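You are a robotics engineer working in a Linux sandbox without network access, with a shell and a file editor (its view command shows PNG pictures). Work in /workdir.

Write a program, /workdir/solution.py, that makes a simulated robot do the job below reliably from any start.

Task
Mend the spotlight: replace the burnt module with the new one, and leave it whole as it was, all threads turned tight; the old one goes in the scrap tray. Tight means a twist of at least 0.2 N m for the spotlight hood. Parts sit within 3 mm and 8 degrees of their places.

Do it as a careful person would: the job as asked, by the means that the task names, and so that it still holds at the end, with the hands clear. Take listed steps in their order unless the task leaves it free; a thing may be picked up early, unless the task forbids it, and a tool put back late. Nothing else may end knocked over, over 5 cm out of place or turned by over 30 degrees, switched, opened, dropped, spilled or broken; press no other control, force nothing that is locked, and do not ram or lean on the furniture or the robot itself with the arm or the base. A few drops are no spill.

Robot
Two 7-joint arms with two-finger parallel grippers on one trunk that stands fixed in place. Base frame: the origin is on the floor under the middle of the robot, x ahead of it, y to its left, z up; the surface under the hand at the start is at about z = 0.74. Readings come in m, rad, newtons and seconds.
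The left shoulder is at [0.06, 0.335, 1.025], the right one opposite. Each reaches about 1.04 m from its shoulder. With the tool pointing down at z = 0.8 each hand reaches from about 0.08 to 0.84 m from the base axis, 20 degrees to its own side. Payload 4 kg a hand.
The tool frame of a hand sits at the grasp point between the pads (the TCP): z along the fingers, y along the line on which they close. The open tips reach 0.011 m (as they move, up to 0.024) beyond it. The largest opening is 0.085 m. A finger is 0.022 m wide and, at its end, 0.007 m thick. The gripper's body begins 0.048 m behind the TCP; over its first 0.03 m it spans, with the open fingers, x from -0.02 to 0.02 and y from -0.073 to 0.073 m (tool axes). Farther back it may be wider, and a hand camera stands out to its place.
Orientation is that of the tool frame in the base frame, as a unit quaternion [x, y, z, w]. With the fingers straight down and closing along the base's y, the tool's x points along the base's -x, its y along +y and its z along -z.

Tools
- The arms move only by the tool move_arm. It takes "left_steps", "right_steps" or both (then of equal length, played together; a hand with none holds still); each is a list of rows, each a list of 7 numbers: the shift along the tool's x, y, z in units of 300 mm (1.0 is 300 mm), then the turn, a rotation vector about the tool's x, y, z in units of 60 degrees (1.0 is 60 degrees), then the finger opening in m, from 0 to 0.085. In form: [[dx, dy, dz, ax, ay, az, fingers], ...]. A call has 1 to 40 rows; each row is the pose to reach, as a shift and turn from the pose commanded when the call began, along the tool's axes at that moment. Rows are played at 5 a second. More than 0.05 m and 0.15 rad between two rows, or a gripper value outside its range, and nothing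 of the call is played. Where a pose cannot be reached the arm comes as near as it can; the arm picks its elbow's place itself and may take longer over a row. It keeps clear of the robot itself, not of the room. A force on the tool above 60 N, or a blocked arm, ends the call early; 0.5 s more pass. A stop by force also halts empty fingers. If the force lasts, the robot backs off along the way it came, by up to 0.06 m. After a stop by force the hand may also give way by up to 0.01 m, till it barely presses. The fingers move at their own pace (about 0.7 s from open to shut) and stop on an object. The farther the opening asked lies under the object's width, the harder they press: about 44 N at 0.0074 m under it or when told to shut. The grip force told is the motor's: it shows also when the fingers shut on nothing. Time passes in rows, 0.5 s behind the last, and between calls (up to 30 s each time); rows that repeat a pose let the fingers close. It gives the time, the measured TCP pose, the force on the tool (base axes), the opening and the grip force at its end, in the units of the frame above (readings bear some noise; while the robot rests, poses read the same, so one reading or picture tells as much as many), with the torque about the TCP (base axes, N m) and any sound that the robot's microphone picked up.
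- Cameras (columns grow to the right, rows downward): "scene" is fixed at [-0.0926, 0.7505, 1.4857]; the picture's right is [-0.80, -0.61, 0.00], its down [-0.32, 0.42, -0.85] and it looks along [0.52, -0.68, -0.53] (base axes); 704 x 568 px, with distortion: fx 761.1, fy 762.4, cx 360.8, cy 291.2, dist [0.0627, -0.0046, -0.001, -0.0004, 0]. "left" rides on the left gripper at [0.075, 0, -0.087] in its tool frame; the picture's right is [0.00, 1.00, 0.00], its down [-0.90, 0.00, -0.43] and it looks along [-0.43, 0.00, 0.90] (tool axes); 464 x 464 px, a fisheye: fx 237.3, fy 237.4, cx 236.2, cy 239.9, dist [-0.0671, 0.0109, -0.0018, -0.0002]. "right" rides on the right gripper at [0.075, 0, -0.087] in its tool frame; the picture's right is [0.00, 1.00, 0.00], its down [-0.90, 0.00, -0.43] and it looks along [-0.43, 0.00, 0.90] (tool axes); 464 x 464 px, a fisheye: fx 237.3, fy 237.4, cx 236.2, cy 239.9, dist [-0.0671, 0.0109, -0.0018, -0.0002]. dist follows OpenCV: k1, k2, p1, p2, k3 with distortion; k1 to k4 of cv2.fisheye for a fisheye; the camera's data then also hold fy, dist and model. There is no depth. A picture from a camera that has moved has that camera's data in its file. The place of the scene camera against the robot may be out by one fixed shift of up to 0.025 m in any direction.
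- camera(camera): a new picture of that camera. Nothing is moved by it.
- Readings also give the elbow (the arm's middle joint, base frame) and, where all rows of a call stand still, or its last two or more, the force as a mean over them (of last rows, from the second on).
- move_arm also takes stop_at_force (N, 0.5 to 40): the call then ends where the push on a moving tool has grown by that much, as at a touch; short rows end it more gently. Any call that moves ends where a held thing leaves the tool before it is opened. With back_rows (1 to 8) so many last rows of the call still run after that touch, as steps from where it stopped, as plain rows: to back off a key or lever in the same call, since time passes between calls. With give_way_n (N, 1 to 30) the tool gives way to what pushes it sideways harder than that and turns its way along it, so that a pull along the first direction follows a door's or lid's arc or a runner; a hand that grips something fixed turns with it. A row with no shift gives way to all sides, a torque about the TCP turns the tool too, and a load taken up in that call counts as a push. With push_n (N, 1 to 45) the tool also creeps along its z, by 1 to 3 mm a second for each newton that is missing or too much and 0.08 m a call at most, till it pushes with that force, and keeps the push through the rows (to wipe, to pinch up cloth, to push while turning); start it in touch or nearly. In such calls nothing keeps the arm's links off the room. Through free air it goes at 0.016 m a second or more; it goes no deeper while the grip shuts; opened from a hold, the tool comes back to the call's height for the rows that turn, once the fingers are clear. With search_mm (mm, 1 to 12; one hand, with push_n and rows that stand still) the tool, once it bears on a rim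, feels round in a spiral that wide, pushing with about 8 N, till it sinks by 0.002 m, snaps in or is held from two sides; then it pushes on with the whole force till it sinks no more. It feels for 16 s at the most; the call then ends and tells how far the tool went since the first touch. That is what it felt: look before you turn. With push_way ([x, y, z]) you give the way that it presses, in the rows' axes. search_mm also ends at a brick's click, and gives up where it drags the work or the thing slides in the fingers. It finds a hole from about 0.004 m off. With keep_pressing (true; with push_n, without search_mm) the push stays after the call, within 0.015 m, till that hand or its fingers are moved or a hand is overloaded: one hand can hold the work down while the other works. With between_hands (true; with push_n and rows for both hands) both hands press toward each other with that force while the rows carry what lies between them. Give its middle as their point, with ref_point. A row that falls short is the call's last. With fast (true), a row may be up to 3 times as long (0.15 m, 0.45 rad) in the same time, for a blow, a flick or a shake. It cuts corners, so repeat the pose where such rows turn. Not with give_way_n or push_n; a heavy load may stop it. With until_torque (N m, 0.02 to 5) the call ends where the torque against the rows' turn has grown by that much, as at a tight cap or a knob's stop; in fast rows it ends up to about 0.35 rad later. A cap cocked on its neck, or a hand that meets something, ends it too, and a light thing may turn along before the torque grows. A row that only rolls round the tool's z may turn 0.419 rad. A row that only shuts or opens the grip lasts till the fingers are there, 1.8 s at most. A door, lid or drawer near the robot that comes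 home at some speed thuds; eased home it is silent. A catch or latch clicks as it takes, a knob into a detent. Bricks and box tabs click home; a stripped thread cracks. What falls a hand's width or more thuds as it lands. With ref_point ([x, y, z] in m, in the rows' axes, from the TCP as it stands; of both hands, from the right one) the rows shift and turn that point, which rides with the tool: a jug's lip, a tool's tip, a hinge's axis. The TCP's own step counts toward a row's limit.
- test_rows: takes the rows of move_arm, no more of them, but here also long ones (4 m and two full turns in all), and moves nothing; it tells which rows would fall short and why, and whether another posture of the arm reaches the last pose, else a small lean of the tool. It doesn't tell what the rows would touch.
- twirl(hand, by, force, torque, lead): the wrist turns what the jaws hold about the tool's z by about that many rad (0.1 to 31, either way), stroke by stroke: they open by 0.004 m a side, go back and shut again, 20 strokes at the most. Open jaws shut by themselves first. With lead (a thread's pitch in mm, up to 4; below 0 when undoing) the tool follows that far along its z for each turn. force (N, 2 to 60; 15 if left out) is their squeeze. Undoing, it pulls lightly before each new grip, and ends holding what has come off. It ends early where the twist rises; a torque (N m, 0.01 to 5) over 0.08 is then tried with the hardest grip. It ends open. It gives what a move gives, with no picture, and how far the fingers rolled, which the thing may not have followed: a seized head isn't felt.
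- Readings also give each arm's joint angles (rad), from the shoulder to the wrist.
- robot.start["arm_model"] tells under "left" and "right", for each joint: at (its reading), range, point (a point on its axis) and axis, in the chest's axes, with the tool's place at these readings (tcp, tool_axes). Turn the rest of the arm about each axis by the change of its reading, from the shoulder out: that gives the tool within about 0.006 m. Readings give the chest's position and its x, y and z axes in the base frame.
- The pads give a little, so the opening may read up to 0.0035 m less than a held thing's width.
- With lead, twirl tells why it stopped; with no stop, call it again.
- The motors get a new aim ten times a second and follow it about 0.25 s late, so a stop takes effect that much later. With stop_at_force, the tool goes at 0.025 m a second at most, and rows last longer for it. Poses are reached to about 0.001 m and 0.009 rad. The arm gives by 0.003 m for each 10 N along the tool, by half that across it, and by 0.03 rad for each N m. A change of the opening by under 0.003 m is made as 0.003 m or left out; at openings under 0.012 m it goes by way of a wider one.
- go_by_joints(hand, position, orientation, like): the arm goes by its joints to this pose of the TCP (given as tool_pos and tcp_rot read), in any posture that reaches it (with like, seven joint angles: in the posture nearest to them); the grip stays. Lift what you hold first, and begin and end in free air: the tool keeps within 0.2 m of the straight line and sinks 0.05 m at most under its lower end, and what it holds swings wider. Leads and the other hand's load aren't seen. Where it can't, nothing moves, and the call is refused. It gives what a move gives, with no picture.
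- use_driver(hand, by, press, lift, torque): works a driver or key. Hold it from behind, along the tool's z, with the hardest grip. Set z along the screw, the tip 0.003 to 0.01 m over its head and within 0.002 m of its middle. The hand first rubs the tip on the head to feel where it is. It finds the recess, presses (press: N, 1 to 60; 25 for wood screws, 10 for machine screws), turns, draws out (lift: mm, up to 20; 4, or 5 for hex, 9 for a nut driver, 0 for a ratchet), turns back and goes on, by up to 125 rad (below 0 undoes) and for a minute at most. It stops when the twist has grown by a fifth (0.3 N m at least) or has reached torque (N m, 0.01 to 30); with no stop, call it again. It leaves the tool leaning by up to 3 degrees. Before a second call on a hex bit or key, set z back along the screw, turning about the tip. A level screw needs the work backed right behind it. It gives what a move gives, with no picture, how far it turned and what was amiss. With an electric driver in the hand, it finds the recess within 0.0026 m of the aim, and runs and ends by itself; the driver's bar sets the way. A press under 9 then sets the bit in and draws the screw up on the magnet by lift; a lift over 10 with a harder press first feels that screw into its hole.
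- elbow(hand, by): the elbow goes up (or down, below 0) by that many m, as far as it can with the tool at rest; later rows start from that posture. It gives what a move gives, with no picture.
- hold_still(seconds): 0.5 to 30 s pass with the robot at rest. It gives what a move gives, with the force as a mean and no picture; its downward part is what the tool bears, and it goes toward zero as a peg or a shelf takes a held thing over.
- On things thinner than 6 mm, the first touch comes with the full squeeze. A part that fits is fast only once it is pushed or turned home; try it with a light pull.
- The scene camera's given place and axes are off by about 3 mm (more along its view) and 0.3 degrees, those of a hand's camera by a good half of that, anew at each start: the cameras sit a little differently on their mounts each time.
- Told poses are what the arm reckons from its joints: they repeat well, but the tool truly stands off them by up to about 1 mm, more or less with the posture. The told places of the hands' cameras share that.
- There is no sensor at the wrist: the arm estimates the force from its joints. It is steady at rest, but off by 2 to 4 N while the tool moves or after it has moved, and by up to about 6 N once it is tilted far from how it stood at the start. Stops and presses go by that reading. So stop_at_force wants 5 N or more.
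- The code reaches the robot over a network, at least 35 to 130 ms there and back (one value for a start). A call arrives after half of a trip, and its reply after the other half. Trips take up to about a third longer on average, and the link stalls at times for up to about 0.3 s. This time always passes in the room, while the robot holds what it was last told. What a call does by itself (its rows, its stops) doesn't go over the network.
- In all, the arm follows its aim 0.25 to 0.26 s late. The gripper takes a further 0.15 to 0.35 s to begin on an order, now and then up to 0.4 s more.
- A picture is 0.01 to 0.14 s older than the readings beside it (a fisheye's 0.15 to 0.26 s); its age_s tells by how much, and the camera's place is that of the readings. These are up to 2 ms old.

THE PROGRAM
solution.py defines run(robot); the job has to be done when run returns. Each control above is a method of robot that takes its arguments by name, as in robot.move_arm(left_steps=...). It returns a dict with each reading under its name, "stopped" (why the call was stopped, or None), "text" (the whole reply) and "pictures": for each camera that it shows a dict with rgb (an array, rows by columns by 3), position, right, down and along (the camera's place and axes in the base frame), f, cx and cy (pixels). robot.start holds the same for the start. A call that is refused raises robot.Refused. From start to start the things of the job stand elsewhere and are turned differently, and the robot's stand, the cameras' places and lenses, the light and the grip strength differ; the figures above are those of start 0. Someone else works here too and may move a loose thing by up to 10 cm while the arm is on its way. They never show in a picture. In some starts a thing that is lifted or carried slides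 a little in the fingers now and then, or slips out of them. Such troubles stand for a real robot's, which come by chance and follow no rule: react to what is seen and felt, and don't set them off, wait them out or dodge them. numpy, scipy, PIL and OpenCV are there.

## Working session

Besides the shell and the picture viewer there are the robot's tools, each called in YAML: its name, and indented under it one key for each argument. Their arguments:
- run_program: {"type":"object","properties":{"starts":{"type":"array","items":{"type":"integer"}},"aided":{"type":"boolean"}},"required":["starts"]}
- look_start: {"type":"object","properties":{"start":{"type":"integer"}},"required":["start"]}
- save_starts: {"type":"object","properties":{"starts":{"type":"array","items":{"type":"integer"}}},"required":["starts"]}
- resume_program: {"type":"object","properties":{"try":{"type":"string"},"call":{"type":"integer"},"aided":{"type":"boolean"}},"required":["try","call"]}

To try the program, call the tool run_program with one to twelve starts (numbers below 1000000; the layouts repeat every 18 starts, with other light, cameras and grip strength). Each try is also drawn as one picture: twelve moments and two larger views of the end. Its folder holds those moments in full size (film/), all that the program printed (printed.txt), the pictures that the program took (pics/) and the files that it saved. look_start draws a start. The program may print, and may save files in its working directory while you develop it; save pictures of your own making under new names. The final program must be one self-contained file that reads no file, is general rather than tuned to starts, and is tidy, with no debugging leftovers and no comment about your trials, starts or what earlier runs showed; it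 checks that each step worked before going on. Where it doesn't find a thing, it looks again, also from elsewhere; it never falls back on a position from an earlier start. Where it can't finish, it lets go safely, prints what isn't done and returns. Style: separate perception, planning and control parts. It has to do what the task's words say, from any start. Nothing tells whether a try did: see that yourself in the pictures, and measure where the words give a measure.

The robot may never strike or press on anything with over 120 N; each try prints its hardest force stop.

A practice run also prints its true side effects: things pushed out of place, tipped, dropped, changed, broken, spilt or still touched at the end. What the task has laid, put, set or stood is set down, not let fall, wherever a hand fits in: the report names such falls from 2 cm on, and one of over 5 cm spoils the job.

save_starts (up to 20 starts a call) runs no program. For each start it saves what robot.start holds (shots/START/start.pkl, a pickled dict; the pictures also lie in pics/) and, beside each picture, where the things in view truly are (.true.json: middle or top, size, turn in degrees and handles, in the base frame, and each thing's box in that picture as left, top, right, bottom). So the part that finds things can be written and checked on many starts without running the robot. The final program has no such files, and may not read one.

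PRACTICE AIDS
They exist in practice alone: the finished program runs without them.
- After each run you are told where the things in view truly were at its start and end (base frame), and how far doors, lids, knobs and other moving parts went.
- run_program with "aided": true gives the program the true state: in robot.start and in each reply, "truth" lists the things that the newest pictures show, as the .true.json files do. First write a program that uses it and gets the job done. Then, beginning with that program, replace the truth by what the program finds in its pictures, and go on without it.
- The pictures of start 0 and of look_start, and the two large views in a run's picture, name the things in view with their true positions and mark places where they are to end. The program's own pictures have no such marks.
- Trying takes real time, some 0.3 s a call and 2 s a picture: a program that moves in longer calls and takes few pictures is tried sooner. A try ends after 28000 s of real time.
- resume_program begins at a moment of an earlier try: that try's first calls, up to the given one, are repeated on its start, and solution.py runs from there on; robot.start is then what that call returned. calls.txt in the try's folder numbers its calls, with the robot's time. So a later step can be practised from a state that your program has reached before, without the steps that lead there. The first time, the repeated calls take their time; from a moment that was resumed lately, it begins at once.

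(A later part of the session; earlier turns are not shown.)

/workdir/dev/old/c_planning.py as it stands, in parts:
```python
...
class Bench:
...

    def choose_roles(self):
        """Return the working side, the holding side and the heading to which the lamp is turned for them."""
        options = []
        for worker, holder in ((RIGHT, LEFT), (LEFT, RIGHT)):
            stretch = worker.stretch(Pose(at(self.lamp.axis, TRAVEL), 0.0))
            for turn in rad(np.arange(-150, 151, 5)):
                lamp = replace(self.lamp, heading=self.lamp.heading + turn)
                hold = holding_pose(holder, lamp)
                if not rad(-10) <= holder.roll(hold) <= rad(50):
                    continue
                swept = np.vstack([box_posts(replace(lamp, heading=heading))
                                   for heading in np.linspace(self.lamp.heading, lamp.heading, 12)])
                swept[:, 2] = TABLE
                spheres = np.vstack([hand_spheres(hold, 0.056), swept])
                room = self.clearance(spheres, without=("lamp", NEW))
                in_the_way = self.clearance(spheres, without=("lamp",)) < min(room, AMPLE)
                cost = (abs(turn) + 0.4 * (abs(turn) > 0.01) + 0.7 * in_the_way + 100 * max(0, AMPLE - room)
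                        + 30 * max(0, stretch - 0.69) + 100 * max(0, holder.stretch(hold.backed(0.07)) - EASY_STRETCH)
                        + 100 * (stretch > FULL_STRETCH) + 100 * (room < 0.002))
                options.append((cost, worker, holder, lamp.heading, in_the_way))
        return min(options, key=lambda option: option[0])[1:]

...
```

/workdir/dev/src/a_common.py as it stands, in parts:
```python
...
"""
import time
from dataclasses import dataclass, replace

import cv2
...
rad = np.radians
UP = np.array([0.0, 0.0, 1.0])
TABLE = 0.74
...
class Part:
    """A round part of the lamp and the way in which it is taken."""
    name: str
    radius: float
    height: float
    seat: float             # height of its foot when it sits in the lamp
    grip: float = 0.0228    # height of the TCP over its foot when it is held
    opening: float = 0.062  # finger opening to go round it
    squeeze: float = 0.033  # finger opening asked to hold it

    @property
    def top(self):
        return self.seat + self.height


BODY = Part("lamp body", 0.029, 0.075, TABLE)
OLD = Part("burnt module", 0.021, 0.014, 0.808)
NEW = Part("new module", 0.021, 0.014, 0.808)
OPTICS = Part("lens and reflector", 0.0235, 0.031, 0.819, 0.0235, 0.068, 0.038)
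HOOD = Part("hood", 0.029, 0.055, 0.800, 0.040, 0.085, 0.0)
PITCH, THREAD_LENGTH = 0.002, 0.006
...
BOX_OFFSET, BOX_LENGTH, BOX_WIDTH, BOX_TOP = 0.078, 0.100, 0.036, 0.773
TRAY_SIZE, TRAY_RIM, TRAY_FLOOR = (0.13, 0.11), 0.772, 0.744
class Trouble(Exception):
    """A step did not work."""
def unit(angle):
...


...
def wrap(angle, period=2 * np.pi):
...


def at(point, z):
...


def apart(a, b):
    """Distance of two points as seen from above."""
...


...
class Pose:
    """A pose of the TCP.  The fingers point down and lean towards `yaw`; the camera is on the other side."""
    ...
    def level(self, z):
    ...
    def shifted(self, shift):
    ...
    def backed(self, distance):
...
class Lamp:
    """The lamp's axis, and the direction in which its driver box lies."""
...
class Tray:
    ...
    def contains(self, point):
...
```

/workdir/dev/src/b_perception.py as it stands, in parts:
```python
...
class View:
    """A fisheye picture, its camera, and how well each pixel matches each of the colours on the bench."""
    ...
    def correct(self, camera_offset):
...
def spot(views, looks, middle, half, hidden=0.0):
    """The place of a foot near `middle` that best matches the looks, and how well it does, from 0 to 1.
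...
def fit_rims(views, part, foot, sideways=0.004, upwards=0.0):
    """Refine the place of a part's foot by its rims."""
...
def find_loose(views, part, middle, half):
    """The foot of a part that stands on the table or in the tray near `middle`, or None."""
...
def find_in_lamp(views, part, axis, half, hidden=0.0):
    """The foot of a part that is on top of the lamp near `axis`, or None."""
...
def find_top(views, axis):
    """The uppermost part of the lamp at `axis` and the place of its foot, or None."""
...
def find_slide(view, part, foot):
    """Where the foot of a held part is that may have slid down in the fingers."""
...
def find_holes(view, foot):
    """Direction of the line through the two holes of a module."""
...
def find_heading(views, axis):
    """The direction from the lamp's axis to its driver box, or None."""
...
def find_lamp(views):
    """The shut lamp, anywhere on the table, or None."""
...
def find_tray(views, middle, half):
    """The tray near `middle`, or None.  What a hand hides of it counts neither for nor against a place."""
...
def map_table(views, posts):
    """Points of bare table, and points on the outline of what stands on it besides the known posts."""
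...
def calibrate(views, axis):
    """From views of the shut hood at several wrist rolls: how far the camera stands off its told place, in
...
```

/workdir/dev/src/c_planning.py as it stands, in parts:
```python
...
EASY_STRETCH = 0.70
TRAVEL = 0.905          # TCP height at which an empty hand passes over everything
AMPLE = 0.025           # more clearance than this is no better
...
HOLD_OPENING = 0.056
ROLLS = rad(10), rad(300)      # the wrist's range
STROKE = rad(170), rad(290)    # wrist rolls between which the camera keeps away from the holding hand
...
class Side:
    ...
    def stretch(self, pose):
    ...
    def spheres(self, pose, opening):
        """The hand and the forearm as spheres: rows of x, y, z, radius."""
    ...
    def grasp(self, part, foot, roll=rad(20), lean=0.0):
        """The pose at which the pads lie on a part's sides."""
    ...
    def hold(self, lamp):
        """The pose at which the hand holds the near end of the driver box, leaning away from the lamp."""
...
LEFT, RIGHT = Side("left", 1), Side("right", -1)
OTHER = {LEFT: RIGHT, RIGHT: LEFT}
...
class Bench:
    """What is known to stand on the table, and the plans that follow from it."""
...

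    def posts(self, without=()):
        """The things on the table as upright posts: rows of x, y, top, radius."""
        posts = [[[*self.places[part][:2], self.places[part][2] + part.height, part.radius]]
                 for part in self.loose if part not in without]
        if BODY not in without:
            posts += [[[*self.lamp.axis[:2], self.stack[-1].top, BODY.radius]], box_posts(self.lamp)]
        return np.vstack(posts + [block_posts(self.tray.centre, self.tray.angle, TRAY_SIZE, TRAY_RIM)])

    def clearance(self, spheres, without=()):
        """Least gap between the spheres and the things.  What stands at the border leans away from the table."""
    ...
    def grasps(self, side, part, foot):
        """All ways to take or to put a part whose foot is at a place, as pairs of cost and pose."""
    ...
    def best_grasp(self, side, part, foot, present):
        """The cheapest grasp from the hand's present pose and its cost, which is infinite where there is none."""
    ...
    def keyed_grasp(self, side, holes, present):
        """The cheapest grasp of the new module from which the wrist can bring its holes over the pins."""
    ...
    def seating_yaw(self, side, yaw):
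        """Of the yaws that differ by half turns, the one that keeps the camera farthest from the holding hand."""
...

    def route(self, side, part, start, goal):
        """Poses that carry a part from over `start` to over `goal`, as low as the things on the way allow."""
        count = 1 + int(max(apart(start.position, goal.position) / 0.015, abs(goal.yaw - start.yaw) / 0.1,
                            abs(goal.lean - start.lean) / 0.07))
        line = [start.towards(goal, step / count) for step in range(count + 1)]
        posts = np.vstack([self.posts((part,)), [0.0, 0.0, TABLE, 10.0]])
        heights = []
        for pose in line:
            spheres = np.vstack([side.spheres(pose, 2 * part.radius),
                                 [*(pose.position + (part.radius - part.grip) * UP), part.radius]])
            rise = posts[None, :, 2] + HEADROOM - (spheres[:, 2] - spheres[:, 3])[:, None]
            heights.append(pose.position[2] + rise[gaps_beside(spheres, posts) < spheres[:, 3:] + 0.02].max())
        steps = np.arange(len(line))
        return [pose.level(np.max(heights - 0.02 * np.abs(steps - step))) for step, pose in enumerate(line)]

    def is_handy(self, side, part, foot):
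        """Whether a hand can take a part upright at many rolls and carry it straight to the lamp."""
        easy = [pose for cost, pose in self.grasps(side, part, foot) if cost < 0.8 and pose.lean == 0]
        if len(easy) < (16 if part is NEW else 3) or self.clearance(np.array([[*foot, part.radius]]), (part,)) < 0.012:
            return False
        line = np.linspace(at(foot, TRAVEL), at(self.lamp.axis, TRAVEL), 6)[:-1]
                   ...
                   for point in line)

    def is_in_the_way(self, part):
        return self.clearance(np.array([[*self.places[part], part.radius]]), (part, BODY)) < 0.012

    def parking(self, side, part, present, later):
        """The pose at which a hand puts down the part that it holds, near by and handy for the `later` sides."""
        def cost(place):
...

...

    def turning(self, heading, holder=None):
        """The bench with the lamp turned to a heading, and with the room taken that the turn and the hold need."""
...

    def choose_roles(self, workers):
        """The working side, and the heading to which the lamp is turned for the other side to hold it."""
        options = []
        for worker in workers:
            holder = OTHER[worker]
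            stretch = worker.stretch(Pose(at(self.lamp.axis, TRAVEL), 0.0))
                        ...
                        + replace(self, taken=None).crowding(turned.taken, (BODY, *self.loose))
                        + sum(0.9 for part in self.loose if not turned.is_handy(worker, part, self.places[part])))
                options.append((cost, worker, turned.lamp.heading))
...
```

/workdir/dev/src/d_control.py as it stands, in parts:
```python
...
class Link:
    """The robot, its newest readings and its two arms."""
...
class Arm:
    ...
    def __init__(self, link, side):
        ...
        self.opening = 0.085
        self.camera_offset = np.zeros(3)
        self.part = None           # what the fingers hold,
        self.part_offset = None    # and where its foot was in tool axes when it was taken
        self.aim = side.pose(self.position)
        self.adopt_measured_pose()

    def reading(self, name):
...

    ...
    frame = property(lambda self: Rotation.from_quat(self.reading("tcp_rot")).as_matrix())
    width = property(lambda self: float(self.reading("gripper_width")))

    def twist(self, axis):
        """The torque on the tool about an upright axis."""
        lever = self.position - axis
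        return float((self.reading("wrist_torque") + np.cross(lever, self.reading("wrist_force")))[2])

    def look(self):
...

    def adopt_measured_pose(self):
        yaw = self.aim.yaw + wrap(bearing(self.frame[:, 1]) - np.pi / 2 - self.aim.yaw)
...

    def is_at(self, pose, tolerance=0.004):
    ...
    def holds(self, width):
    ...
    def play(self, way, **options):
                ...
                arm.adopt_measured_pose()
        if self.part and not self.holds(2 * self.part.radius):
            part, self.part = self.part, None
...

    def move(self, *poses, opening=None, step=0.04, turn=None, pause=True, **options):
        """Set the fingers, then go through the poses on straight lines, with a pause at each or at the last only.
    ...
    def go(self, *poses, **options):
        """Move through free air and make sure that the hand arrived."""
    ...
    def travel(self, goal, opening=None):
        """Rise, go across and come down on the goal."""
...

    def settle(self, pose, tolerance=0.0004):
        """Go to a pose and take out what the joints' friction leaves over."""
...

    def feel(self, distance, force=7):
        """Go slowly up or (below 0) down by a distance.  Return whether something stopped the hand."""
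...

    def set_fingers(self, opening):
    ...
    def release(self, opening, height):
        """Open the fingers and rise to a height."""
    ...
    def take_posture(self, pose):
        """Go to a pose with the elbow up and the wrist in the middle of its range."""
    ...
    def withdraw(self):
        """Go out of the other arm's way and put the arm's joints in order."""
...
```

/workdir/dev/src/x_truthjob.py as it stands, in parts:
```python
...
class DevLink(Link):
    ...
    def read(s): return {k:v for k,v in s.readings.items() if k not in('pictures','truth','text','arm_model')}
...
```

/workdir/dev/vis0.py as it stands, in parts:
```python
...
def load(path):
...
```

```bash
cd /workdir; python3 - <<'E'
p='dev/src/c_planning.py'; s=open(p).read()
a=s.index('    def parking('); b=s.index('    def turning(')
s=s[:a]+'''    def parking(self, side, part, present, future, taker):
        """The pose at which a hand puts down the part that it holds: near by, and handy for the side that takes it
        again on the `future` bench."""
        def detour(place):
            return 10 * apart(place, present.position) + 3 * apart(place, self.lamp.axis) + 2 * place[0]

        fallback = None
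        for place in sorted(self.bare, key=detour):
            if any(bench.clearance(np.array([[*place, 0.045]]), (part,)) < AMPLE for bench in (self, future)):
                continue
            options = [(cost + 0.3 * abs(pose.yaw - present.yaw), pose) for cost, pose in self.grasps(side, part, place)
                       if cost - 2 * pose.lean < 0.5 and abs(pose.lean - present.lean) < 0.01]
            if options:
                pose = min(options, key=lambda option: option[0])[1]
                if taker.stretch(Pose(at(place, 0.86), 0.0)) < EASY_STRETCH and future.is_handy(taker, part, place):
                    return pose
                fallback = fallback or pose
        if fallback is None:
            raise Trouble(f"there is no room on the table for the {part.name}")
        return fallback

'''+s[b:]
s=s.replace('''    def choose_roles(self, workers):''','''    def choose_roles(self):''').replace("        for worker in workers:\n","        for worker in (RIGHT, LEFT):\n")
s=s.replace('''    def route(self, side, part, start, goal):''','''    def route(self, side, part, start, goal, floor):''').replace("[0.0, 0.0, TABLE, 10.0]","[0.0, 0.0, floor, 10.0]")
s=s.replace('''    def posts(self, without=()):''','''    def note_top(self, top, foot):
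        """Take note of the part that is seen on top of the lamp.  What was thought to lie over it is lost."""
        module = top if top in (OLD, NEW) else NEW if NEW in self.stack else OLD
        order = [BODY, module, OPTICS, HOOD]
        self.places = {part: self.places[part] for part in self.loose} | {top: foot}
        self.stack = order[:order.index(top) + 1]

    def ground(self, point):
        return at(point, TRAY_FLOOR if self.tray.contains(point) else TABLE)

    def posts(self, without=()):''')
open(p,'w').write(s)

p='dev/src/d_control.py'; s=open(p).read()
s=s.replace('''        self.camera_offset = np.zeros(3)
        self.part = None           # what the fingers hold,
        self.part_offset = None    # and where its foot was in tool axes when it was taken
''','''        self.camera_offset = np.zeros(3)    # from the camera's told place to its true one, in tool axes
        self.calibrated = False
        self.part = None                    # what the fingers hold
        self.part_offset = None             # its foot in tool axes
''')
s=s.replace('''    width = property(lambda self: float(self.reading("gripper_width")))

    def twist(self, axis):
        """The torque on the tool about an upright axis."""
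        lever = self.position - axis
        return float((self.reading("wrist_torque") + np.cross(lever, self.reading("wrist_force")))[2])
''','''    width = property(lambda self: float(self.reading("gripper_width")))
    twist = property(lambda self: float(self.reading("wrist_torque")[2]))
    foot = property(lambda self: self.position + self.frame @ self.part_offset)

    def note_part(self, part, foot):
        self.part, self.part_offset = part, self.frame.T @ (foot - self.position)
''')
s=s.replace('''    def adopt_measured_pose(self):''','''    def look_at_part(self):
        """See how far the held part has slid.  Return the view."""
        view = self.look()
        self.note_part(self.part, find_slide(view, self.part, self.foot))
        return view

    def adopt_measured_pose(self):''')
s=s.replace('''        if self.part and not self.holds(2 * self.part.radius):''','''        if self.part and ("left the tool" in (stopped or "") or not self.holds(2 * self.part.radius)):''')
a=s.index('    def settle('); b=s.index('    def feel(')
s=s[:a]+'''    def settle(self, foot, yaw):
        """Bring the foot of the held part to a place, and take out what the joints' friction leaves over."""
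        pose = Pose(foot, yaw)
        self.go(pose.shifted(-pose.frame @ self.part_offset), step=0.01)
        for attempt in range(3):
            if apart(foot, self.foot) > 0.0004:
                self.move(self.aim.shifted(at(foot - self.foot, 0.0)))

'''+s[b:]
open(p,'w').write(s)
E
cat > dev/src/e_job.py <<'E'

# ======================================================================================================
# The job
# ======================================================================================================

ATTEMPTS = 8
LOOKOUTS = (0.54, 0.18, rad(18)), (0.36, 0.17, 0.0), (0.50, 0.42, rad(12))    # x, y to the arm's own side, lean
NEXT = {BODY: NEW, NEW: OPTICS, OPTICS: HOOD}
NUDGES = [(0, 0, 0), (0, 0, 0), (1, 0, 0), (-1, 0, 0), (0, 1, 0), (0, -1, 0), (0, 0, 3), (0, 0, -3), (0, 0, 0)]  # mm, degrees
SEATED = 0.0015    # a part that stands higher than this over its seat is not home
TIGHT = 0.45       # N m: well over the twist that is asked for, as the arm only estimates it
STROKES = 14


class Job:
    def __init__(self, robot):
        self.arms = Link(robot).arms
        self.bench = None
        self.worker = self.holder = None
        self.first_heading = self.working_heading = None
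        self.holding = self.opened = self.tight = self.scrapped = False

    @property
    def mended(self):
        return self.opened and self.tight and self.bench.stack == [BODY, NEW, OPTICS, HOOD]

    @property
    def turned(self):
        return self.first_heading is not None and abs(wrap(self.bench.lamp.heading - self.first_heading)) > rad(8)

    def left_to_do(self):
        replaced = self.bench is not None and NEW in self.bench.stack
        steps = [("replace the module", replaced), ("close the lamp and tighten its hood", self.mended),
                 ("turn the lamp back", not self.turned), ("put the burnt module in the tray", self.scrapped)]
        return [step for step, done in steps if not done]

    def attempt(self):
        """Take stock, and do what is left of the job."""
        if self.opened:
            self.inspect(held=False)
            self.find_loose_parts()
        else:
            self.find_things()
        if not self.mended:
            self.make_ready()
            self.mend()
            self.release_lamp()
        if self.turned:
            self.turn_lamp(self.first_heading)
        self.scrap()

    # Looking ------------------------------------------------------------------------------------------

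    def survey(self):
        """Yield the views of the table so far, each time from one more pair of places."""
        views = []
        for x, y, lean in LOOKOUTS:
            waiting = list(self.arms.values())
            for arm in 2 * waiting:
                if arm in waiting:
                    with suppress(Trouble):
                        arm.take_posture(Pose(np.array([x, y * arm.side.sign, 1.03]), 0.0, lean))
                        waiting.remove(arm)
            views += [arm.look() for arm in self.arms.values()]
            yield views

    def find_things(self):
        for views in self.survey():
            lamp, tray, module = find_lamp(views), find_tray(views, *WORKSPACE), find_loose(views, NEW, *WORKSPACE)
            if lamp and tray and module is not None:
                break
        else:
            raise Trouble("the lamp, the new module and the tray were not all found")
        self.bench = Bench(lamp, tray, [BODY, OLD, OPTICS, HOOD], {NEW: module})
        self.bench.bare, self.bench.border = map_table(views, self.bench.posts())
        if self.first_heading is None:
            self.first_heading = lamp.heading
        side, self.working_heading = self.bench.choose_roles()
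        self.worker, self.holder = self.arms[side], self.arms[OTHER[side]]

    def find_loose_parts(self):
        bench = self.bench
        wanted = [part for part in (OLD, NEW, OPTICS, HOOD) if part not in bench.stack]
        self.worker.withdraw()
        for views in self.survey():
            found = {part: find_loose(views, part, *WORKSPACE) for part in wanted}
            missing = [part for part in wanted if found[part] is None]
            if not missing:
                break
        bench.tray = find_tray(views, *WORKSPACE) or bench.tray
        bench.places = {part: bench.ground(foot) for part, foot in found.items() if foot is not None} | {
            bench.stack[-1]: bench.places[bench.stack[-1]]}
        if set(missing) - {OLD}:
            raise Trouble("not found: " + ", ".join(part.name for part in missing))

    def circle_lamp(self):
        """Views of the lamp from three sides."""
        arm = self.worker
        poses = [arm.side.pose(at(self.bench.lamp.axis, TRAVEL), roll) for roll in rad([50, 170, 290])]
        if abs(poses[-1].yaw - arm.aim.yaw) < abs(poses[0].yaw - arm.aim.yaw):
            poses.reverse()
        views = []
        for pose in poses:
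            arm.travel(pose, opening=0.085)
            views.append(arm.look())
        return views

    def calibrate_camera(self, views, axis):
        offset, misfit = calibrate(views, axis)
        if misfit < 0.001:
            self.worker.camera_offset, self.worker.calibrated = offset, True
            for view in views:
                view.correct(offset)

    def inspect(self, held=True):
        """See which part is on top of the lamp, and return whether it is seated.  Unless the lamp has been held
        since the last look, its place is taken anew."""
        bench = self.bench
        for attempt in range(4):
            views = self.circle_lamp()
            found = find_top(views, bench.lamp.axis)
            if found and not self.worker.calibrated:
                self.calibrate_camera(views, found[1])
                found = find_top(views, bench.lamp.axis)
            heading = found and find_heading(views, found[1])
            if self.worker.calibrated and heading is not None:
                break
            foot = find_in_lamp(views[-1:], bench.stack[-1], bench.lamp.axis, 0.13)
            if not found and foot is not None:
                bench.lamp = replace(bench.lamp, axis=at(foot, TABLE))
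                if not self.opened:
                    raise Trouble("the lamp has been moved")
        else:
            raise Trouble("the lamp could not be made out")
        top, foot = found
        seated = foot[2] < top.seat + SEATED
        anew = not held or seated and top in (BODY, HOOD)
        bench.lamp = Lamp(at(foot, TABLE) if anew else bench.lamp.axis, heading)
        bench.note_top(top, foot)
        return seated and apart(foot, bench.lamp.axis) < 0.003

    def sight(self, arm, part):
        """Look at a loose part and note its place.  Return the view and how far the part was from its old place."""
        view, before = arm.look(), self.bench.places[part]
        foot = find_loose([view], part, before, 0.015)
        if foot is None:
            arm.travel(arm.aim.level(max(TRAVEL, arm.aim.position[2])))
            view = arm.look()
            foot = find_loose([view], part, before, 0.14)
        if foot is None:
            raise Trouble(f"the {part.name} is not where it was")
        self.bench.places[part] = fit_rims([view], part, self.bench.ground(foot))
        return view, apart(self.bench.places[part], before)

    # Handling -----------------------------------------------------------------------------------------

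    def straddle(self, arm, part, pose):
        """Come down with the open fingers on either side of a part."""
        arm.travel(pose.shifted((part.height - part.grip + 0.03) * UP), opening=part.opening)
        if arm.feel(pose.position[2] - arm.aim.position[2], force=10):
            raise Trouble(f"the fingers met something on their way to the {part.name}")

    def grip(self, arm, part):
        arm.set_fingers(part.squeeze)
        if not arm.holds(2 * part.radius):
            raise Trouble(f"the fingers did not close on the {part.name}")

    def pick_up(self, arm, part, keyed=False):
        """Take a loose part, looking on the way whether it is still there."""
        bench, holes = self.bench, None
        for attempt in range(8):
            foot = bench.places[part]
            cost, pose = (bench.best_grasp(arm.side, part, foot, arm.aim) if holes is None
                          else bench.keyed_grasp(arm.side, holes, arm.aim))
            if cost > 10 or self.holding and not bench.leads_to_lamp(arm.side, part, foot):
                raise Trouble(f"the {part.name} lies where the {arm.side.name} hand cannot take it")
            hover = pose.level(foot[2] + part.height + 0.05)
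            if attempt and arm.is_at(hover, tolerance=0.012):
                self.straddle(arm, part, pose)
                if self.sight(arm, part)[1] < 0.004 and arm.is_at(pose):
                    break
            else:
                arm.travel(hover, opening=part.opening)
                view, moved = self.sight(arm, part)
                holes = find_holes(view, bench.places[part]) if keyed and moved < 0.012 else None
        else:
            raise Trouble(f"the {part.name} did not stay in its place")
        self.grip(arm, part)
        arm.note_part(part, fit_rims([arm.look()], part, bench.places.pop(part), 0.005))

    def carry(self, arm, goal, floor=TABLE):
        way = self.bench.route(arm.side, arm.part, arm.aim, goal, floor)
        arm.go(way[0], step=0.01)
        arm.go(*way[1:], pause=False)

    def set_down(self, arm, opening=None):
        """Lower the held part till it stands, and let go of it."""
        part, ground = arm.part, self.bench.ground(arm.foot)
        for attempt in range(3):
            arm.feel(ground[2] - 0.006 - arm.foot[2])
            arm.look_at_part()
            if arm.foot[2] < ground[2] + 0.004:
                self.bench.places[part] = at(arm.foot, ground[2])
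                arm.release(opening or part.opening, ground[2] + part.height + 0.05)
                return
        raise Trouble(f"something is in the way under the {part.name}")

    def park(self, arm, future=None):
        """Put the held part on the table, where it can be taken again."""
        bench, taker = self.bench, self.worker.side
        if arm.part is OLD:
            future, taker = future or bench.turning(self.first_heading), bench.tray_side
        self.carry(arm, bench.parking(arm.side, arm.part, arm.aim, future or bench, taker))
        self.set_down(arm)

    def shift(self, part, future):
        """Move a loose part to a better place, with the hand that reaches it best."""
        def cost(arm):
            return (self.bench.best_grasp(arm.side, part, self.bench.places[part], arm.aim)[0]
                    + 0.3 * (arm is self.holder))

        arm = min(self.arms.values(), key=cost)
        self.arms[OTHER[arm.side]].withdraw()
        self.pick_up(arm, part)
        self.park(arm, future)
        if arm is self.holder:
            arm.withdraw()

    # The lamp as a whole ------------------------------------------------------------------------------

    def make_ready(self):
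        """Clear the way, turn the lamp's box towards the holding hand and hold it."""
        bench = self.bench
        future = bench.turning(self.working_heading, self.holder.side)
        for part in bench.loose:
            if future.is_in_the_way(part) or part is not OLD and not future.is_handy(
                    self.worker.side, part, bench.places[part]):
                self.shift(part, future)
        self.holder.withdraw()
        seated = self.inspect(held=False)
        if seated and HOOD in bench.stack and abs(wrap(self.working_heading - bench.lamp.heading)) > rad(4):
            self.turn_lamp(self.working_heading)
        self.hold_lamp()

    def turn_lamp(self, heading):
        """Turn the shut lamp on the table by its hood."""
        arm, bench = self.worker, self.bench
        turn = wrap(heading - bench.lamp.heading)
        future = bench.turning(heading)
        for part in bench.loose:
            if future.is_in_the_way(part):
                self.shift(part, future)
        pose = arm.side.grasp(HOOD, at(bench.lamp.axis, HOOD.seat), np.mean(ROLLS)).turned(-turn / 2)
        self.straddle(arm, HOOD, pose)
        self.grip(arm, HOOD)
        arm.go(pose.turned(turn), turn=0.1)
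        arm.release(HOOD.opening, TRAVEL)
        self.inspect(held=False)
        if abs(wrap(heading - bench.lamp.heading)) > rad(6):
            self.tight = self.tight and turn < 0
            raise Trouble("the lamp did not turn with its hood")

    def hold_lamp(self):
        arm, lamp = self.holder, self.bench.lamp
        self.worker.travel(self.worker.side.pose(at(lamp.axis, TRAVEL), np.mean(STROKE)))
        pose = arm.side.hold(lamp)
        arm.travel(pose.backed(0.07), opening=HOLD_OPENING)
        foot = find_in_lamp([self.worker.look()], self.bench.stack[-1], lamp.axis, 0.004)
        if foot is None:
            raise Trouble("the lamp has been moved")
        self.holding = True
        if arm.move(pose, step=0.005, stop_at_force=12):
            raise Trouble("the fingers met something on their way to the lamp's box")
        arm.set_fingers(0.0)
        if not arm.holds(BOX_WIDTH):
            raise Trouble("the fingers did not close on the lamp's box")
        self.bench.taken = arm.side.spheres(pose, BOX_WIDTH)

    def release_lamp(self):
        arm = self.holder
        self.holding, self.bench.taken = False, None
        arm.go(arm.aim.backed(0.07), opening=HOLD_OPENING, step=0.02)
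        arm.withdraw()

    # Opening and closing ------------------------------------------------------------------------------

    def mend(self):
        """Take parts out down to the bare pins and put parts in up to the hood.  One that sits badly is redone."""
        bench = self.bench
        for step in range(16):
            seated = self.inspect(held=step > 0)
            top = bench.stack[-1]
            lost = [part.name for part in (NEW, OPTICS, HOOD) if part not in bench.stack + bench.loose]
            if lost:
                raise Trouble("no longer in the lamp: " + ", ".join(lost))
            if OLD in bench.stack or not seated or top is HOOD and not self.tight:
                self.take_out(top)
            elif top is not HOOD:
                self.put_in(NEXT[top])
            else:
                return
        raise Trouble("the parts did not stay in their seats")

    def stroke_ends(self):
        """The yaws at which a stroke that loosens the hood begins and ends."""
        return sorted(self.worker.side.pose(self.bench.lamp.axis, roll).yaw for roll in STROKE)

    def take_out(self, part):
        arm, bench = self.worker, self.bench
        foot = bench.places[part]
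        cost, pose = bench.best_grasp(arm.side, part, foot, arm.aim)
        if cost > 10 or pose.lean:
            raise Trouble(f"the {part.name} is out of reach")
        self.straddle(arm, part, replace(pose, yaw=self.stroke_ends()[0]) if part is HOOD else pose)
        self.grip(arm, part)
        if part is HOOD:
            self.unscrew(foot[2] - HOOD.seat)
        arm.note_part(part, arm.position - part.grip * UP)
        del bench.places[bench.stack.pop()]
        self.park(arm)

    def unscrew(self, risen):
        """Turn the gripped hood till it follows a light pull."""
        arm = self.worker
        self.opened, self.tight = True, False
        first, last = self.stroke_ends()
        rise = PITCH * (last - first) / (2 * np.pi)
        for stroke in range(STROKES):
            arm.go(Pose(arm.aim.position + rise * UP, last))
            risen += rise
            if risen > THREAD_LENGTH - rise / 2:
                turned = arm.aim
                if not arm.feel(0.006, force=8):
                    return
                arm.move(turned)
            arm.go(replace(arm.aim, yaw=first), opening=0.068)
            self.grip(arm, HOOD)
        raise Trouble("the hood does not come off")

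    def put_in(self, part):
        arm, bench = self.worker, self.bench
        beneath = bench.stack[-1]
        target = at(bench.lamp.axis + bench.places[beneath], 0.0) / 2 + (beneath.top + 0.006) * UP
        self.pick_up(arm, part, keyed=part is NEW)
        if part is NEW:
            yaw = bench.seating_yaw(arm.side, arm.aim.yaw + bench.lamp.pins - find_holes(arm.look(), arm.foot))
        elif part is HOOD:
            yaw = self.stroke_ends()[1]
        else:
            yaw = bench.best_grasp(arm.side, part, at(target, part.seat), arm.aim)[1].yaw
        self.carry(arm, Pose(at(target, part.seat + part.grip), yaw))
        self.seat(target, part.seat + THREAD_LENGTH * (part is HOOD))
        bench.stack.append(part)
        if part is HOOD:
            self.screw_on()
        arm.release(part.opening, TRAVEL)

    def seat(self, target, rest):
        """Line the held part up at a target and lower it to the height at which it rests.  Where it stops short,
        try again a little to the side."""
        arm, part = self.worker, self.worker.part
        view = arm.look_at_part()
        for x, y, turn in NUDGES:
            yaw = arm.aim.yaw
            if part is NEW:
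                yaw += wrap(self.bench.lamp.pins - find_holes(view, arm.foot), np.pi) + rad(turn)
            arm.settle(target + np.array([x, y, 0]) / 1000, yaw)
            arm.feel(rest - 0.005 - arm.foot[2], force=10 if part is NEW else 7)
            arm.look_at_part()
            if arm.foot[2] < rest + SEATED * (2 if part is HOOD else 1):
                return
            gap = arm.foot[2] - rest
            arm.go(arm.aim.shifted((target[2] - arm.foot[2]) * UP), step=0.01)
            view = arm.look_at_part()
        if gap > 0.004:
            raise Trouble(f"the {part.name} does not go into its seat")
        arm.feel(rest - 0.005 - arm.foot[2])

    def screw_on(self):
        """Turn the held hood down its thread, and tighten it."""
        arm = self.worker
        arm.part = None
        last, first = self.stroke_ends()
        start = Pose(at(self.bench.lamp.axis, HOOD.seat + HOOD.grip + THREAD_LENGTH / 2), first)
        for stroke in range(STROKES):
            sink = PITCH * (arm.aim.yaw - last) / (2 * np.pi)
            stopped = arm.move(Pose(arm.aim.position - sink * UP, last), turn=0.1, until_torque=0.4)
            arm.go(start, opening=0.068)
            slack = arm.twist
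            self.grip(arm, HOOD)
            if stopped and self.tighten(slack):
                self.tight = True
                return
        raise Trouble("the hood's thread does not take")

    def tighten(self, slack):
        """Turn on in small steps.  Return whether the twist rose far enough over its slack reading."""
        arm, twists = self.worker, [0.0]
        for step in range(30):
            arm.move(arm.aim.turned(-0.015))
            twists.append(arm.twist - slack)
            if np.mean(twists[-2:]) > TIGHT:
                return True
        return False

    # Tidying up ---------------------------------------------------------------------------------------

    def scrap(self):
        bench = self.bench
        arm = self.arms[bench.tray_side]
        if OLD not in bench.loose:
            raise Trouble(f"the {OLD.name} was not found")
        if not bench.tray.contains(bench.places[OLD]):
            if bench.best_grasp(arm.side, OLD, bench.places[OLD], arm.aim)[0] > 10:
                self.shift(OLD, bench)
            self.arms[OTHER[arm.side]].withdraw()
            self.pick_up(arm, OLD)
            self.carry_to_tray(arm)
            self.set_down(arm, opening=0.054)
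            self.sight(arm, OLD)
        self.scrapped = bench.tray.contains(bench.places[OLD])
        if not self.scrapped:
            raise Trouble(f"the {OLD.name} is not in the tray")

    def carry_to_tray(self, arm):
        bench = self.bench
        for attempt in range(4):
            centre = bench.ground(bench.tray.centre)
            pose = bench.best_grasp(arm.side, OLD, centre, arm.aim)[1]
            if pose is None:
                raise Trouble("the tray is out of reach")
            self.carry(arm, pose, floor=TRAY_RIM)
            tray = find_tray([arm.look()], centre, 0.12)
            if tray is None:
                raise Trouble("the tray is not where it was")
            bench.tray = tray
            if apart(tray.centre, centre) < 0.012:
                return
        raise Trouble("the tray did not stay in its place")

    def let_go(self):
        """Set down what is held and take both hands clear, the one on the lamp's box last."""
        for arm in sorted(self.arms.values(), key=lambda arm: arm is self.holder):
            with suppress(Trouble):
                if arm.part:
                    self.park(arm)
            with suppress(Trouble):
                if arm.part:
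                    arm.feel(TABLE - arm.foot[2])
            with suppress(Trouble):
                if arm is self.holder and self.holding:
                    self.release_lamp()
                elif arm.aim.position[2] < TRAVEL:
                    arm.release(min(0.085, max(arm.opening, arm.width + 0.015)), TRAVEL)
                arm.withdraw()


def run(robot):
    job = Job(robot)
    for attempt in range(ATTEMPTS):
        try:
            job.attempt()
        except Trouble as trouble:
            print(f"Interrupted: {trouble}.")
        job.let_go()
        if not job.left_to_do():
            print("The spotlight is mended, and the burnt module is in the scrap tray.")
            return
    print("Not done: " + "; ".join(job.left_to_do()) + ".")
E
python3 - <<'E'
p='/workdir/dev/src/a_common.py'; s=open(p).read()
s=s.replace("import time\n","import time\nfrom contextlib import suppress\n"); open(p,'w').write(s)
p='/workdir/dev/src/c_planning.py'; s=open(p).read()
a=s.index('    def is_handy('); b=s.index('    def is_in_the_way(')
s=s[:a]+'''    def leads_to_lamp(self, side, part, foot):
        """Whether the straight way from a place to the lamp leaves room for a hand."""
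        return all(self.clearance(side.spheres(side.pose(point, np.mean(STROKE)), 0.04), (BODY, part)) > 0
                   for point in np.linspace(at(foot, TRAVEL), at(self.lamp.axis, TRAVEL), 6))

    def is_handy(self, side, part, foot):
        """Whether a hand can take a part upright, at many rolls if it is keyed, and carry it to the lamp."""
        easy = sum(cost < 0.8 and pose.lean == 0 for cost, pose in self.grasps(side, part, foot))
        return easy >= (12 if part is NEW else 3) and self.leads_to_lamp(side, part, foot)

'''+s[b:]
s=s.replace('''    def note_top(self''','''    @property
    def tray_side(self):
        return min((LEFT, RIGHT), key=lambda side: apart(side.shoulder, self.tray.centre))

    def note_top(self''')
s=s.replace('''                        + sum(0.9 for part in self.loose if not turned.is_handy(worker, part, self.places[part])))''','''                        + 0.9 * (turned.is_in_the_way(NEW) or not turned.is_handy(worker, NEW, self.places[NEW])))''')
open(p,'w').write(s)
E
cat > dev/ev.py <<'E'
import pickle,glob,time,sys,collections,json,os
for f in 'a_common b_perception c_planning d_control e_job'.split(): exec(open(f'/workdir/dev/src/{f}.py').read())
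np.set_printoptions(suppress=True,precision=3,linewidth=200)
from PIL import Image
def logs(pat='012_*'):
    for r in sorted(glob.glob('/workdir/runs/'+pat)):
        try: L=pickle.load(open(r+'/log.pkl','rb'))
        except FileNotFoundError: continue
        for e in L:
            if 'pic' not in e:
                f=f"{r}/pics/{e['n']:03d}_{e['cam']}"; e['pic']=json.load(open(f+'.json')); e['pic']['rgb']=np.array(Image.open(f+'.png').convert('RGB'))
        yield r.split('/')[-1],L
def frame(e): return Rotation.from_quat(e['read'][e['cam']+'_tcp_rot']).as_matrix()
def tcp(e): return np.array(e['read'][e['cam']+'_tool_pos'])
def tlamp(T):
    b=T['spotlight body']; d=rad(b['yaw']+90); return Lamp(at(np.array(b['centre'])-0.0335*unit(d),TABLE),d)
Z=np.zeros(3)
def V(e,off=None): return View(e['pic'],frame(e),e.get('off',Z) if off is None else off)
def calib(L):
    es=[e for e in L if e['tag']=='calib']
    return (es[0]['cam'],*calibrate([V(e) for e in es],tlamp(es[0]['known']).axis+[0.002,-0.001,0]))
NAME={HOOD:'spotlight hood',OPTICS:'reflector',OLD:'burnt module',NEW:'module'}
def tfoot(T,part):
    if part is OPTICS: t=T['spotlight lens']; return at(t['centre'],t['foot_top_z'][1]-0.031)
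    t=T[NAME[part]]; return at(t['centre'],t['foot_top_z'][0])
E
cat > /tmp/t5.py <<'E'
exec(open('/workdir/dev/ev.py').read())
S=collections.defaultdict(list)
for r,L in logs():
    if len(L)<10: continue
    t0=time.time()
    vs=[V(e) for e in L if e['tag']=='survey']; T=L[1]['known']
    lamp,tray,mod=find_lamp(vs),find_tray(vs,*WORKSPACE),find_loose(vs,NEW,*WORKSPACE)
    print(r,'lamp',1000*(lamp.axis-tfoot(T,HOOD))[:2],np.degrees(wrap(lamp.heading-tlamp(T).heading)).round(1),'tray',1000*(tray.centre-T['scrap tray']['centre'])[:2],'mod',1000*(mod-tfoot(T,NEW))[:2],round(time.time()-t0,1))
    B=Bench(lamp,tray,[BODY,OLD,OPTICS,HOOD],{NEW:mod}); B.bare,B.border=map_table(vs,B.posts()); t0=time.time(); s,d=B.choose_roles(); print('  ',len(B.bare),len(B.border),s.name,np.degrees([lamp.heading,d]),round(time.time()-t0,1))
    cam,off,res=calib(L); es=[e for e in L if e['tag']=='calib']; ax=tlamp(es[0]['known']).axis
    for o in (Z,off):
        vs=[V(e,o) for e in es]; print('  top',[(p.name[:4],round(spot(vs,SHUT_LOOKS if p is HOOD else LOOKS[p],at(ax,p.seat),0.012)[1],2)) for p in (HOOD,OPTICS,NEW,OLD,BODY)],find_top(vs,ax)[1],tfoot(es[0]['known'],HOOD))
    for e in L:
        o=off if e['cam']==cam else Z; tag=e['tag']
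        if tag in('optics_look','old_look','new_done','optics_done'):
            vs=[V(e,o)]; print('  ',tag,[(p.name[:4],round(spot(vs,SHUT_LOOKS if p is HOOD else LOOKS[p],at(ax,p.seat),0.012)[1],2)) for p in (HOOD,OPTICS,NEW,OLD,BODY)])
        part={'fetch':NEW,'new':NEW,'optics2':OPTICS,'hood2':HOOD,'old2':OLD,'old':OLD,'optics':OPTICS,'hood':HOOD,'tray':OLD}.get(tag.split('_')[0])
        if part and '_' in tag:
            k=tag.split('_')[1]; f=tfoot(e['known'],part)
            if k in('look','at','put') and f[2]<0.75:
                v=V(e,o); looks=LOOKS[part] + [("ground", 0.0, part.radius + 0.008, part.radius + 0.016, 0.35)]
                g,sc=spot([v],looks,f+[0.004,-0.003,0],0.015); h=fit_rims([v],part,g)
                S[part.name,k,e['cam']==cam].append([sc,*(1000*frame(e).T@(g-f))[:2],*(1000*frame(e).T@(h-f))[:2]])
            if k in('up','low','over','near'):
                v=V(e,o); h=find_slide(v,part,f+0.005*UP); S[part.name,'slide',e['cam']==cam].append([1000*(h-f)[2]])
        if tag=='tray':
            t=find_tray([V(e,o)],at(np.array(e['known']['scrap tray']['centre'])+0.03,TABLE),0.12); print('   tray',1000*(t.centre-e['known']['scrap tray']['centre'])[:2],np.degrees(wrap(t.angle-rad(e['known']['scrap tray']['yaw']),np.pi)))
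np.set_printoptions(precision=2)
for k,v in sorted(S.items()): v=np.array(v); print(k,len(v),'mean',v.mean(0),'sd',v.std(0),'min',v.min(0),'max',v.max(0))
E
python3 /tmp/t5.py
```

```text
012_start0 lamp [-2. -2.] -0.2 tray [-4. -5.] mod [0. 1.] 1.3
   2036 422 right [71.75 71.75] 0.3
  top [('hood', 1.0), ('lens', 0.99), ('new ', 0.0), ('burn', 0.0), ('lamp', 0.91)] [ 0.539 -0.062  0.8  ] [ 0.538 -0.062  0.8  ]
  top [('hood', 1.0), ('lens', 0.99), ('new ', 0.0), ('burn', 0.0), ('lamp', 0.91)] [ 0.539 -0.062  0.8  ] [ 0.538 -0.062  0.8  ]
   optics_look [('hood', 0.68), ('lens', 1.0), ('new ', 0.0), ('burn', 0.0), ('lamp', 0.93)]
   old_look [('hood', 0.0), ('lens', 0.0), ('new ', 0.53), ('burn', 1.0), ('lamp', 0.48)]
   new_done [('hood', 0.0), ('lens', 0.0), ('new ', 1.0), ('burn', 0.15), ('lamp', 0.95)]
   optics_done [('hood', 0.58), ('lens', 1.0), ('new ', 0.0), ('burn', 0.0), ('lamp', 0.94)]
   tray [-6. -3.] 0.9999999999999887
012_start13 lamp [-1.  0.] -0.3 tray [-2. -1.] mod [-2. -1.] 1.2
   2055 364 left [-12.25 -52.25] 0.5
  top [('hood', 0.94), ('lens', 0.99), ('new ', 0.0), ('burn', 0.0), ('lamp', 0.9)] [ 0.477 -0.003  0.796] [ 0.478 -0.003  0.8  ]
  top [('hood', 1.0), ('lens', 0.97), ('new ', 0.0), ('burn', 0.0), ('lamp', 0.92)] [ 0.478 -0.003  0.8  ] [ 0.478 -0.003  0.8  ]
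   optics_look [('hood', 0.7), ('lens', 1.0), ('new ', 0.0), ('burn', 0.0), ('lamp', 0.95)]
   old_look [('hood', 0.0), ('lens', 0.0), ('new ', 0.46), ('burn', 1.0), ('lamp', 0.5)]
   new_done [('hood', 0.0), ('lens', 0.01), ('new ', 1.0), ('burn', 0.17), ('lamp', 0.97)]
   optics_done [('hood', 0.55), ('lens', 1.0), ('new ', 0.0), ('burn', 0.0), ('lamp', 0.96)]
   tray [-3.  0.] -0.9999999999999887
012_start17 lamp [ 2. -0.] -1.0 tray [-3. -5.] mod [ 1. -1.] 1.2
   2367 363 right [-14.  56.] 0.6
  top [('hood', 0.85), ('lens', 0.89), ('new ', 0.0), ('burn', 0.0), ('lamp', 0.94)] [ 0.602 -0.026  0.799] [ 0.602 -0.027  0.8  ]
  top [('hood', 0.87), ('lens', 0.88), ('new ', 0.0), ('burn', 0.0), ('lamp', 0.94)] [ 0.603 -0.026  0.8  ] [ 0.602 -0.027  0.8  ]
   optics_look [('hood', 0.69), ('lens', 1.0), ('new ', 0.0), ('burn', 0.0), ('lamp', 0.9)]
   old_look [('hood', 0.0), ('lens', 0.0), ('new ', 0.58), ('burn', 1.0), ('lamp', 0.51)]
   new_done [('hood', 0.0), ('lens', 0.0), ('new ', 1.0), ('burn', 0.14), ('lamp', 0.97)]
012_start3 lamp [-2. -1.] -0.2 tray [-1. -4.] mod [-0. -2.] 1.2
   2207 390 right [50.75 50.75] 0.5
  top [('hood', 0.98), ('lens', 1.0), ('new ', 0.0), ('burn', 0.0), ('lamp', 0.9)] [ 0.6   -0.225  0.797] [ 0.6   -0.224  0.8  ]
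  top [('hood', 1.0), ('lens', 0.99), ('new ', 0.0), ('burn', 0.0), ('lamp', 0.89)] [ 0.6   -0.225  0.8  ] [ 0.6   -0.224  0.8  ]
   optics_look [('hood', 0.64), ('lens', 1.0), ('new ', 0.0), ('burn', 0.0), ('lamp', 0.94)]
   old_look [('hood', 0.0), ('lens', 0.01), ('new ', 0.63), ('burn', 1.0), ('lamp', 0.55)]
   new_done [('hood', 0.0), ('lens', 0.02), ('new ', 1.0), ('burn', 0.15), ('lamp', 0.97)]
   optics_done [('hood', 0.62), ('lens', 1.0), ('new ', 0.0), ('burn', 0.0), ('lamp', 0.95)]
012_start6 lamp [-4. -2.] 0.5 tray [-7. -5.] mod [-5. -1.] 1.2
   2352 364 right [-18.5  51.5] 0.6
  top [('hood', 0.99), ('lens', 0.99), ('new ', 0.0), ('burn', 0.0), ('lamp', 0.92)] [ 0.644 -0.104  0.798] [ 0.645 -0.104  0.8  ]
  top [('hood', 1.0), ('lens', 0.99), ('new ', 0.0), ('burn', 0.0), ('lamp', 0.91)] [ 0.644 -0.104  0.8  ] [ 0.645 -0.104  0.8  ]
   optics_look [('hood', 0.64), ('lens', 1.0), ('new ', 0.0), ('burn', 0.0), ('lamp', 0.95)]
   old_look [('hood', 0.0), ('lens', 0.0), ('new ', 0.6), ('burn', 1.0), ('lamp', 0.54)]
   new_done [('hood', 0.0), ('lens', 0.01), ('new ', 1.0), ('burn', 0.15), ('lamp', 0.97)]
   optics_done [('hood', 0.56), ('lens', 1.0), ('new ', 0.0), ('burn', 0.0), ('lamp', 0.95)]
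   tray [-6.  0.] -0.9999999999999887
012_start7 lamp [-1.  1.] -0.5 tray [-4. -3.] mod [-2.  1.] 1.2
   2138 383 left [-36.5 -81.5] 0.7
  top [('hood', 0.88), ('lens', 0.93), ('new ', 0.0), ('burn', 0.0), ('lamp', 0.92)] [0.516 0.015 0.796] [0.517 0.015 0.8  ]
  top [('hood', 0.94), ('lens', 0.92), ('new ', 0.0), ('burn', 0.0), ('lamp', 0.94)] [0.516 0.015 0.8  ] [0.517 0.015 0.8  ]
   optics_look [('hood', 0.65), ('lens', 1.0), ('new ', 0.0), ('burn', 0.0), ('lamp', 0.94)]
   old_look [('hood', 0.0), ('lens', 0.0), ('new ', 0.55), ('burn', 1.0), ('lamp', 0.51)]
   new_done [('hood', 0.0), ('lens', 0.01), ('new ', 1.0), ('burn', 0.17), ('lamp', 0.97)]
   optics_done [('hood', 0.63), ('lens', 1.0), ('new ', 0.0), ('burn', 0.0), ('lamp', 0.94)]
   tray [-3.  0.] 0.0
012_start8 lamp [-3.  0.] 0.5 tray [-7. -3.] mod [-2. -1.] 1.2
   2346 460 left [-70.5 -70.5] 0.2
  top [('hood', 0.87), ('lens', 0.92), ('new ', 0.0), ('burn', 0.0), ('lamp', 0.94)] [0.565 0.014 0.799] [0.565 0.013 0.8  ]
  top [('hood', 0.9), ('lens', 0.91), ('new ', 0.0), ('burn', 0.0), ('lamp', 0.94)] [0.565 0.014 0.8  ] [0.565 0.013 0.8  ]
   optics_look [('hood', 0.55), ('lens', 1.0), ('new ', 0.0), ('burn', 0.0), ('lamp', 0.93)]
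   old_look [('hood', 0.0), ('lens', 0.01), ('new ', 0.46), ('burn', 1.0), ('lamp', 0.46)]
   new_done [('hood', 0.01), ('lens', 0.04), ('new ', 1.0), ('burn', 0.15), ('lamp', 0.97)]
   optics_done [('hood', 0.52), ('lens', 1.0), ('new ', 0.0), ('burn', 0.0), ('lamp', 0.94)]
   tray [-3.  0.] 0.9999999999999887
('burnt module', 'at', False) 2 mean [ 0.99  3.43 -1.08  3.08 -1.14] sd [0.   0.98 0.34 0.19 0.37] min [ 0.99  2.44 -1.42  2.88 -1.51] max [ 0.99  4.41 -0.73  3.27 -0.77]
('burnt module', 'at', True) 3 mean [ 0.98  0.14  0.33 -0.15  0.37] sd [0.   0.64 0.35 0.27 0.58] min [ 0.98 -0.57  0.   -0.4  -0.43] max [0.98 0.98 0.82 0.23 0.96]
('burnt module', 'look', False) 2 mean [ 1.    3.43 -1.08  2.68 -0.83] sd [0.   0.98 0.34 0.44 0.23] min [ 1.    2.44 -1.42  2.25 -1.06] max [ 1.    4.41 -0.73  3.12 -0.61]
('burnt module', 'look', True) 3 mean [ 1.    0.27  0.39 -0.28  0.21] sd [0.   0.38 0.55 0.2  0.47] min [ 1.    0.    0.   -0.56 -0.43] max [ 1.    0.8   1.16 -0.13  0.69]
('burnt module', 'put', False) 2 mean [ 1.    3.59 -1.21  2.81 -1.48] sd [0.   0.5  0.65 0.02 0.39] min [ 1.    3.09 -1.86  2.79 -1.87] max [ 1.    4.09 -0.55  2.84 -1.09]
('burnt module', 'put', True) 10 mean [ 1.    0.68  0.18 -0.03  0.27] sd [0.   0.64 0.45 0.41 0.41] min [ 1.   -0.23 -0.5  -0.74 -0.43] max [1.   2.   0.98 0.71 1.04]
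('burnt module', 'slide', False) 4 mean [-4.2] sd [1.16] min [-5.4] max [-2.4]
('burnt module', 'slide', True) 20 mean [-0.48] sd [0.72] min [-1.8] max [0.8]
('hood', 'at', True) 6 mean [ 0.94  0.89  0.17 -0.35  0.19] sd [0.01 0.75 0.54 0.64 0.54] min [ 0.93  0.   -0.52 -0.94 -0.5 ] max [0.95 2.18 0.93 0.99 1.12]
('hood', 'look', True) 6 mean [ 0.93  0.75  0.08 -0.52  0.11] sd [0.05 0.54 0.56 0.62 0.57] min [ 0.83  0.   -0.74 -1.3  -0.52] max [0.96 1.27 0.93 0.43 1.01]
('hood', 'put', True) 7 mean [ 0.95  0.92  0.1  -0.1   0.38] sd [0.   0.81 0.58 0.48 0.61] min [ 0.95  0.   -0.53 -0.7  -0.4 ] max [0.96 2.17 0.99 0.65 1.43]
('hood', 'slide', True) 35 mean [-0.06] sd [0.6] min [-1.6] max [1.4]
('lens and reflector', 'at', True) 6 mean [ 0.96 -1.45  0.47  0.34 -0.11] sd [0.   0.61 1.68 0.24 0.43] min [ 0.95 -2.2  -1.48  0.03 -0.53] max [ 0.96 -0.52  3.55  0.68  0.78]
('lens and reflector', 'look', True) 6 mean [ 0.95 -3.59  0.13 -0.49 -0.27] sd [0.05 2.25 1.15 0.35 0.4 ] min [ 0.85 -5.34 -0.93 -1.14 -0.73] max [0.97 1.35 2.49 0.01 0.56]
('lens and reflector', 'put', True) 7 mean [ 0.97 -3.84 -0.03  0.25  0.2 ] sd [0.   0.62 0.64 0.57 0.53] min [ 0.97 -4.47 -0.93 -0.58 -0.26] max [ 0.97 -2.93  0.65  1.    1.04]
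('lens and reflector', 'slide', True) 32 mean [-0.56] sd [0.43] min [-1.4] max [0.2]
('new module', 'at', False) 1 mean [ 0.98 -1.    0.03 -0.01 -0.4 ] sd [0. 0. 0. 0. 0.] min [ 0.98 -1.    0.03 -0.01 -0.4 ] max [ 0.98 -1.    0.03 -0.01 -0.4 ]
('new module', 'at', True) 12 mean [ 0.99 -0.67  0.38  0.2   0.22] sd [0.01 1.07 0.7  0.65 0.55] min [ 0.97 -2.02 -0.99 -0.75 -0.65] max [0.99 2.03 1.33 1.92 0.94]
('new module', 'look', False) 1 mean [ 1.    0.    0.    0.39 -0.41] sd [0. 0. 0. 0. 0.] min [ 1.    0.    0.    0.39 -0.41] max [ 1.    0.    0.    0.39 -0.41]
('new module', 'look', True) 16 mean [ 0.9  -0.29 -1.67  0.12 -1.57] sd [0.27 5.59 4.73 5.93 5.74] min [  0.01 -17.93 -18.07 -18.41 -23.37] max [ 1.   10.04  1.33 11.51  1.19]
('new module', 'put', True) 5 mean [ 1.   -0.41  0.38  0.04  0.37] sd [0.   0.94 0.46 0.81 0.24] min [ 1.   -1.88  0.   -0.99  0.17] max [1.   0.85 1.13 0.96 0.84]
('new module', 'slide', False) 1 mean [-1.8] sd [0.] min [-1.8] max [-1.8]
('new module', 'slide', True) 32 mean [0.01] sd [0.87] min [-2.] max [1.6]
```

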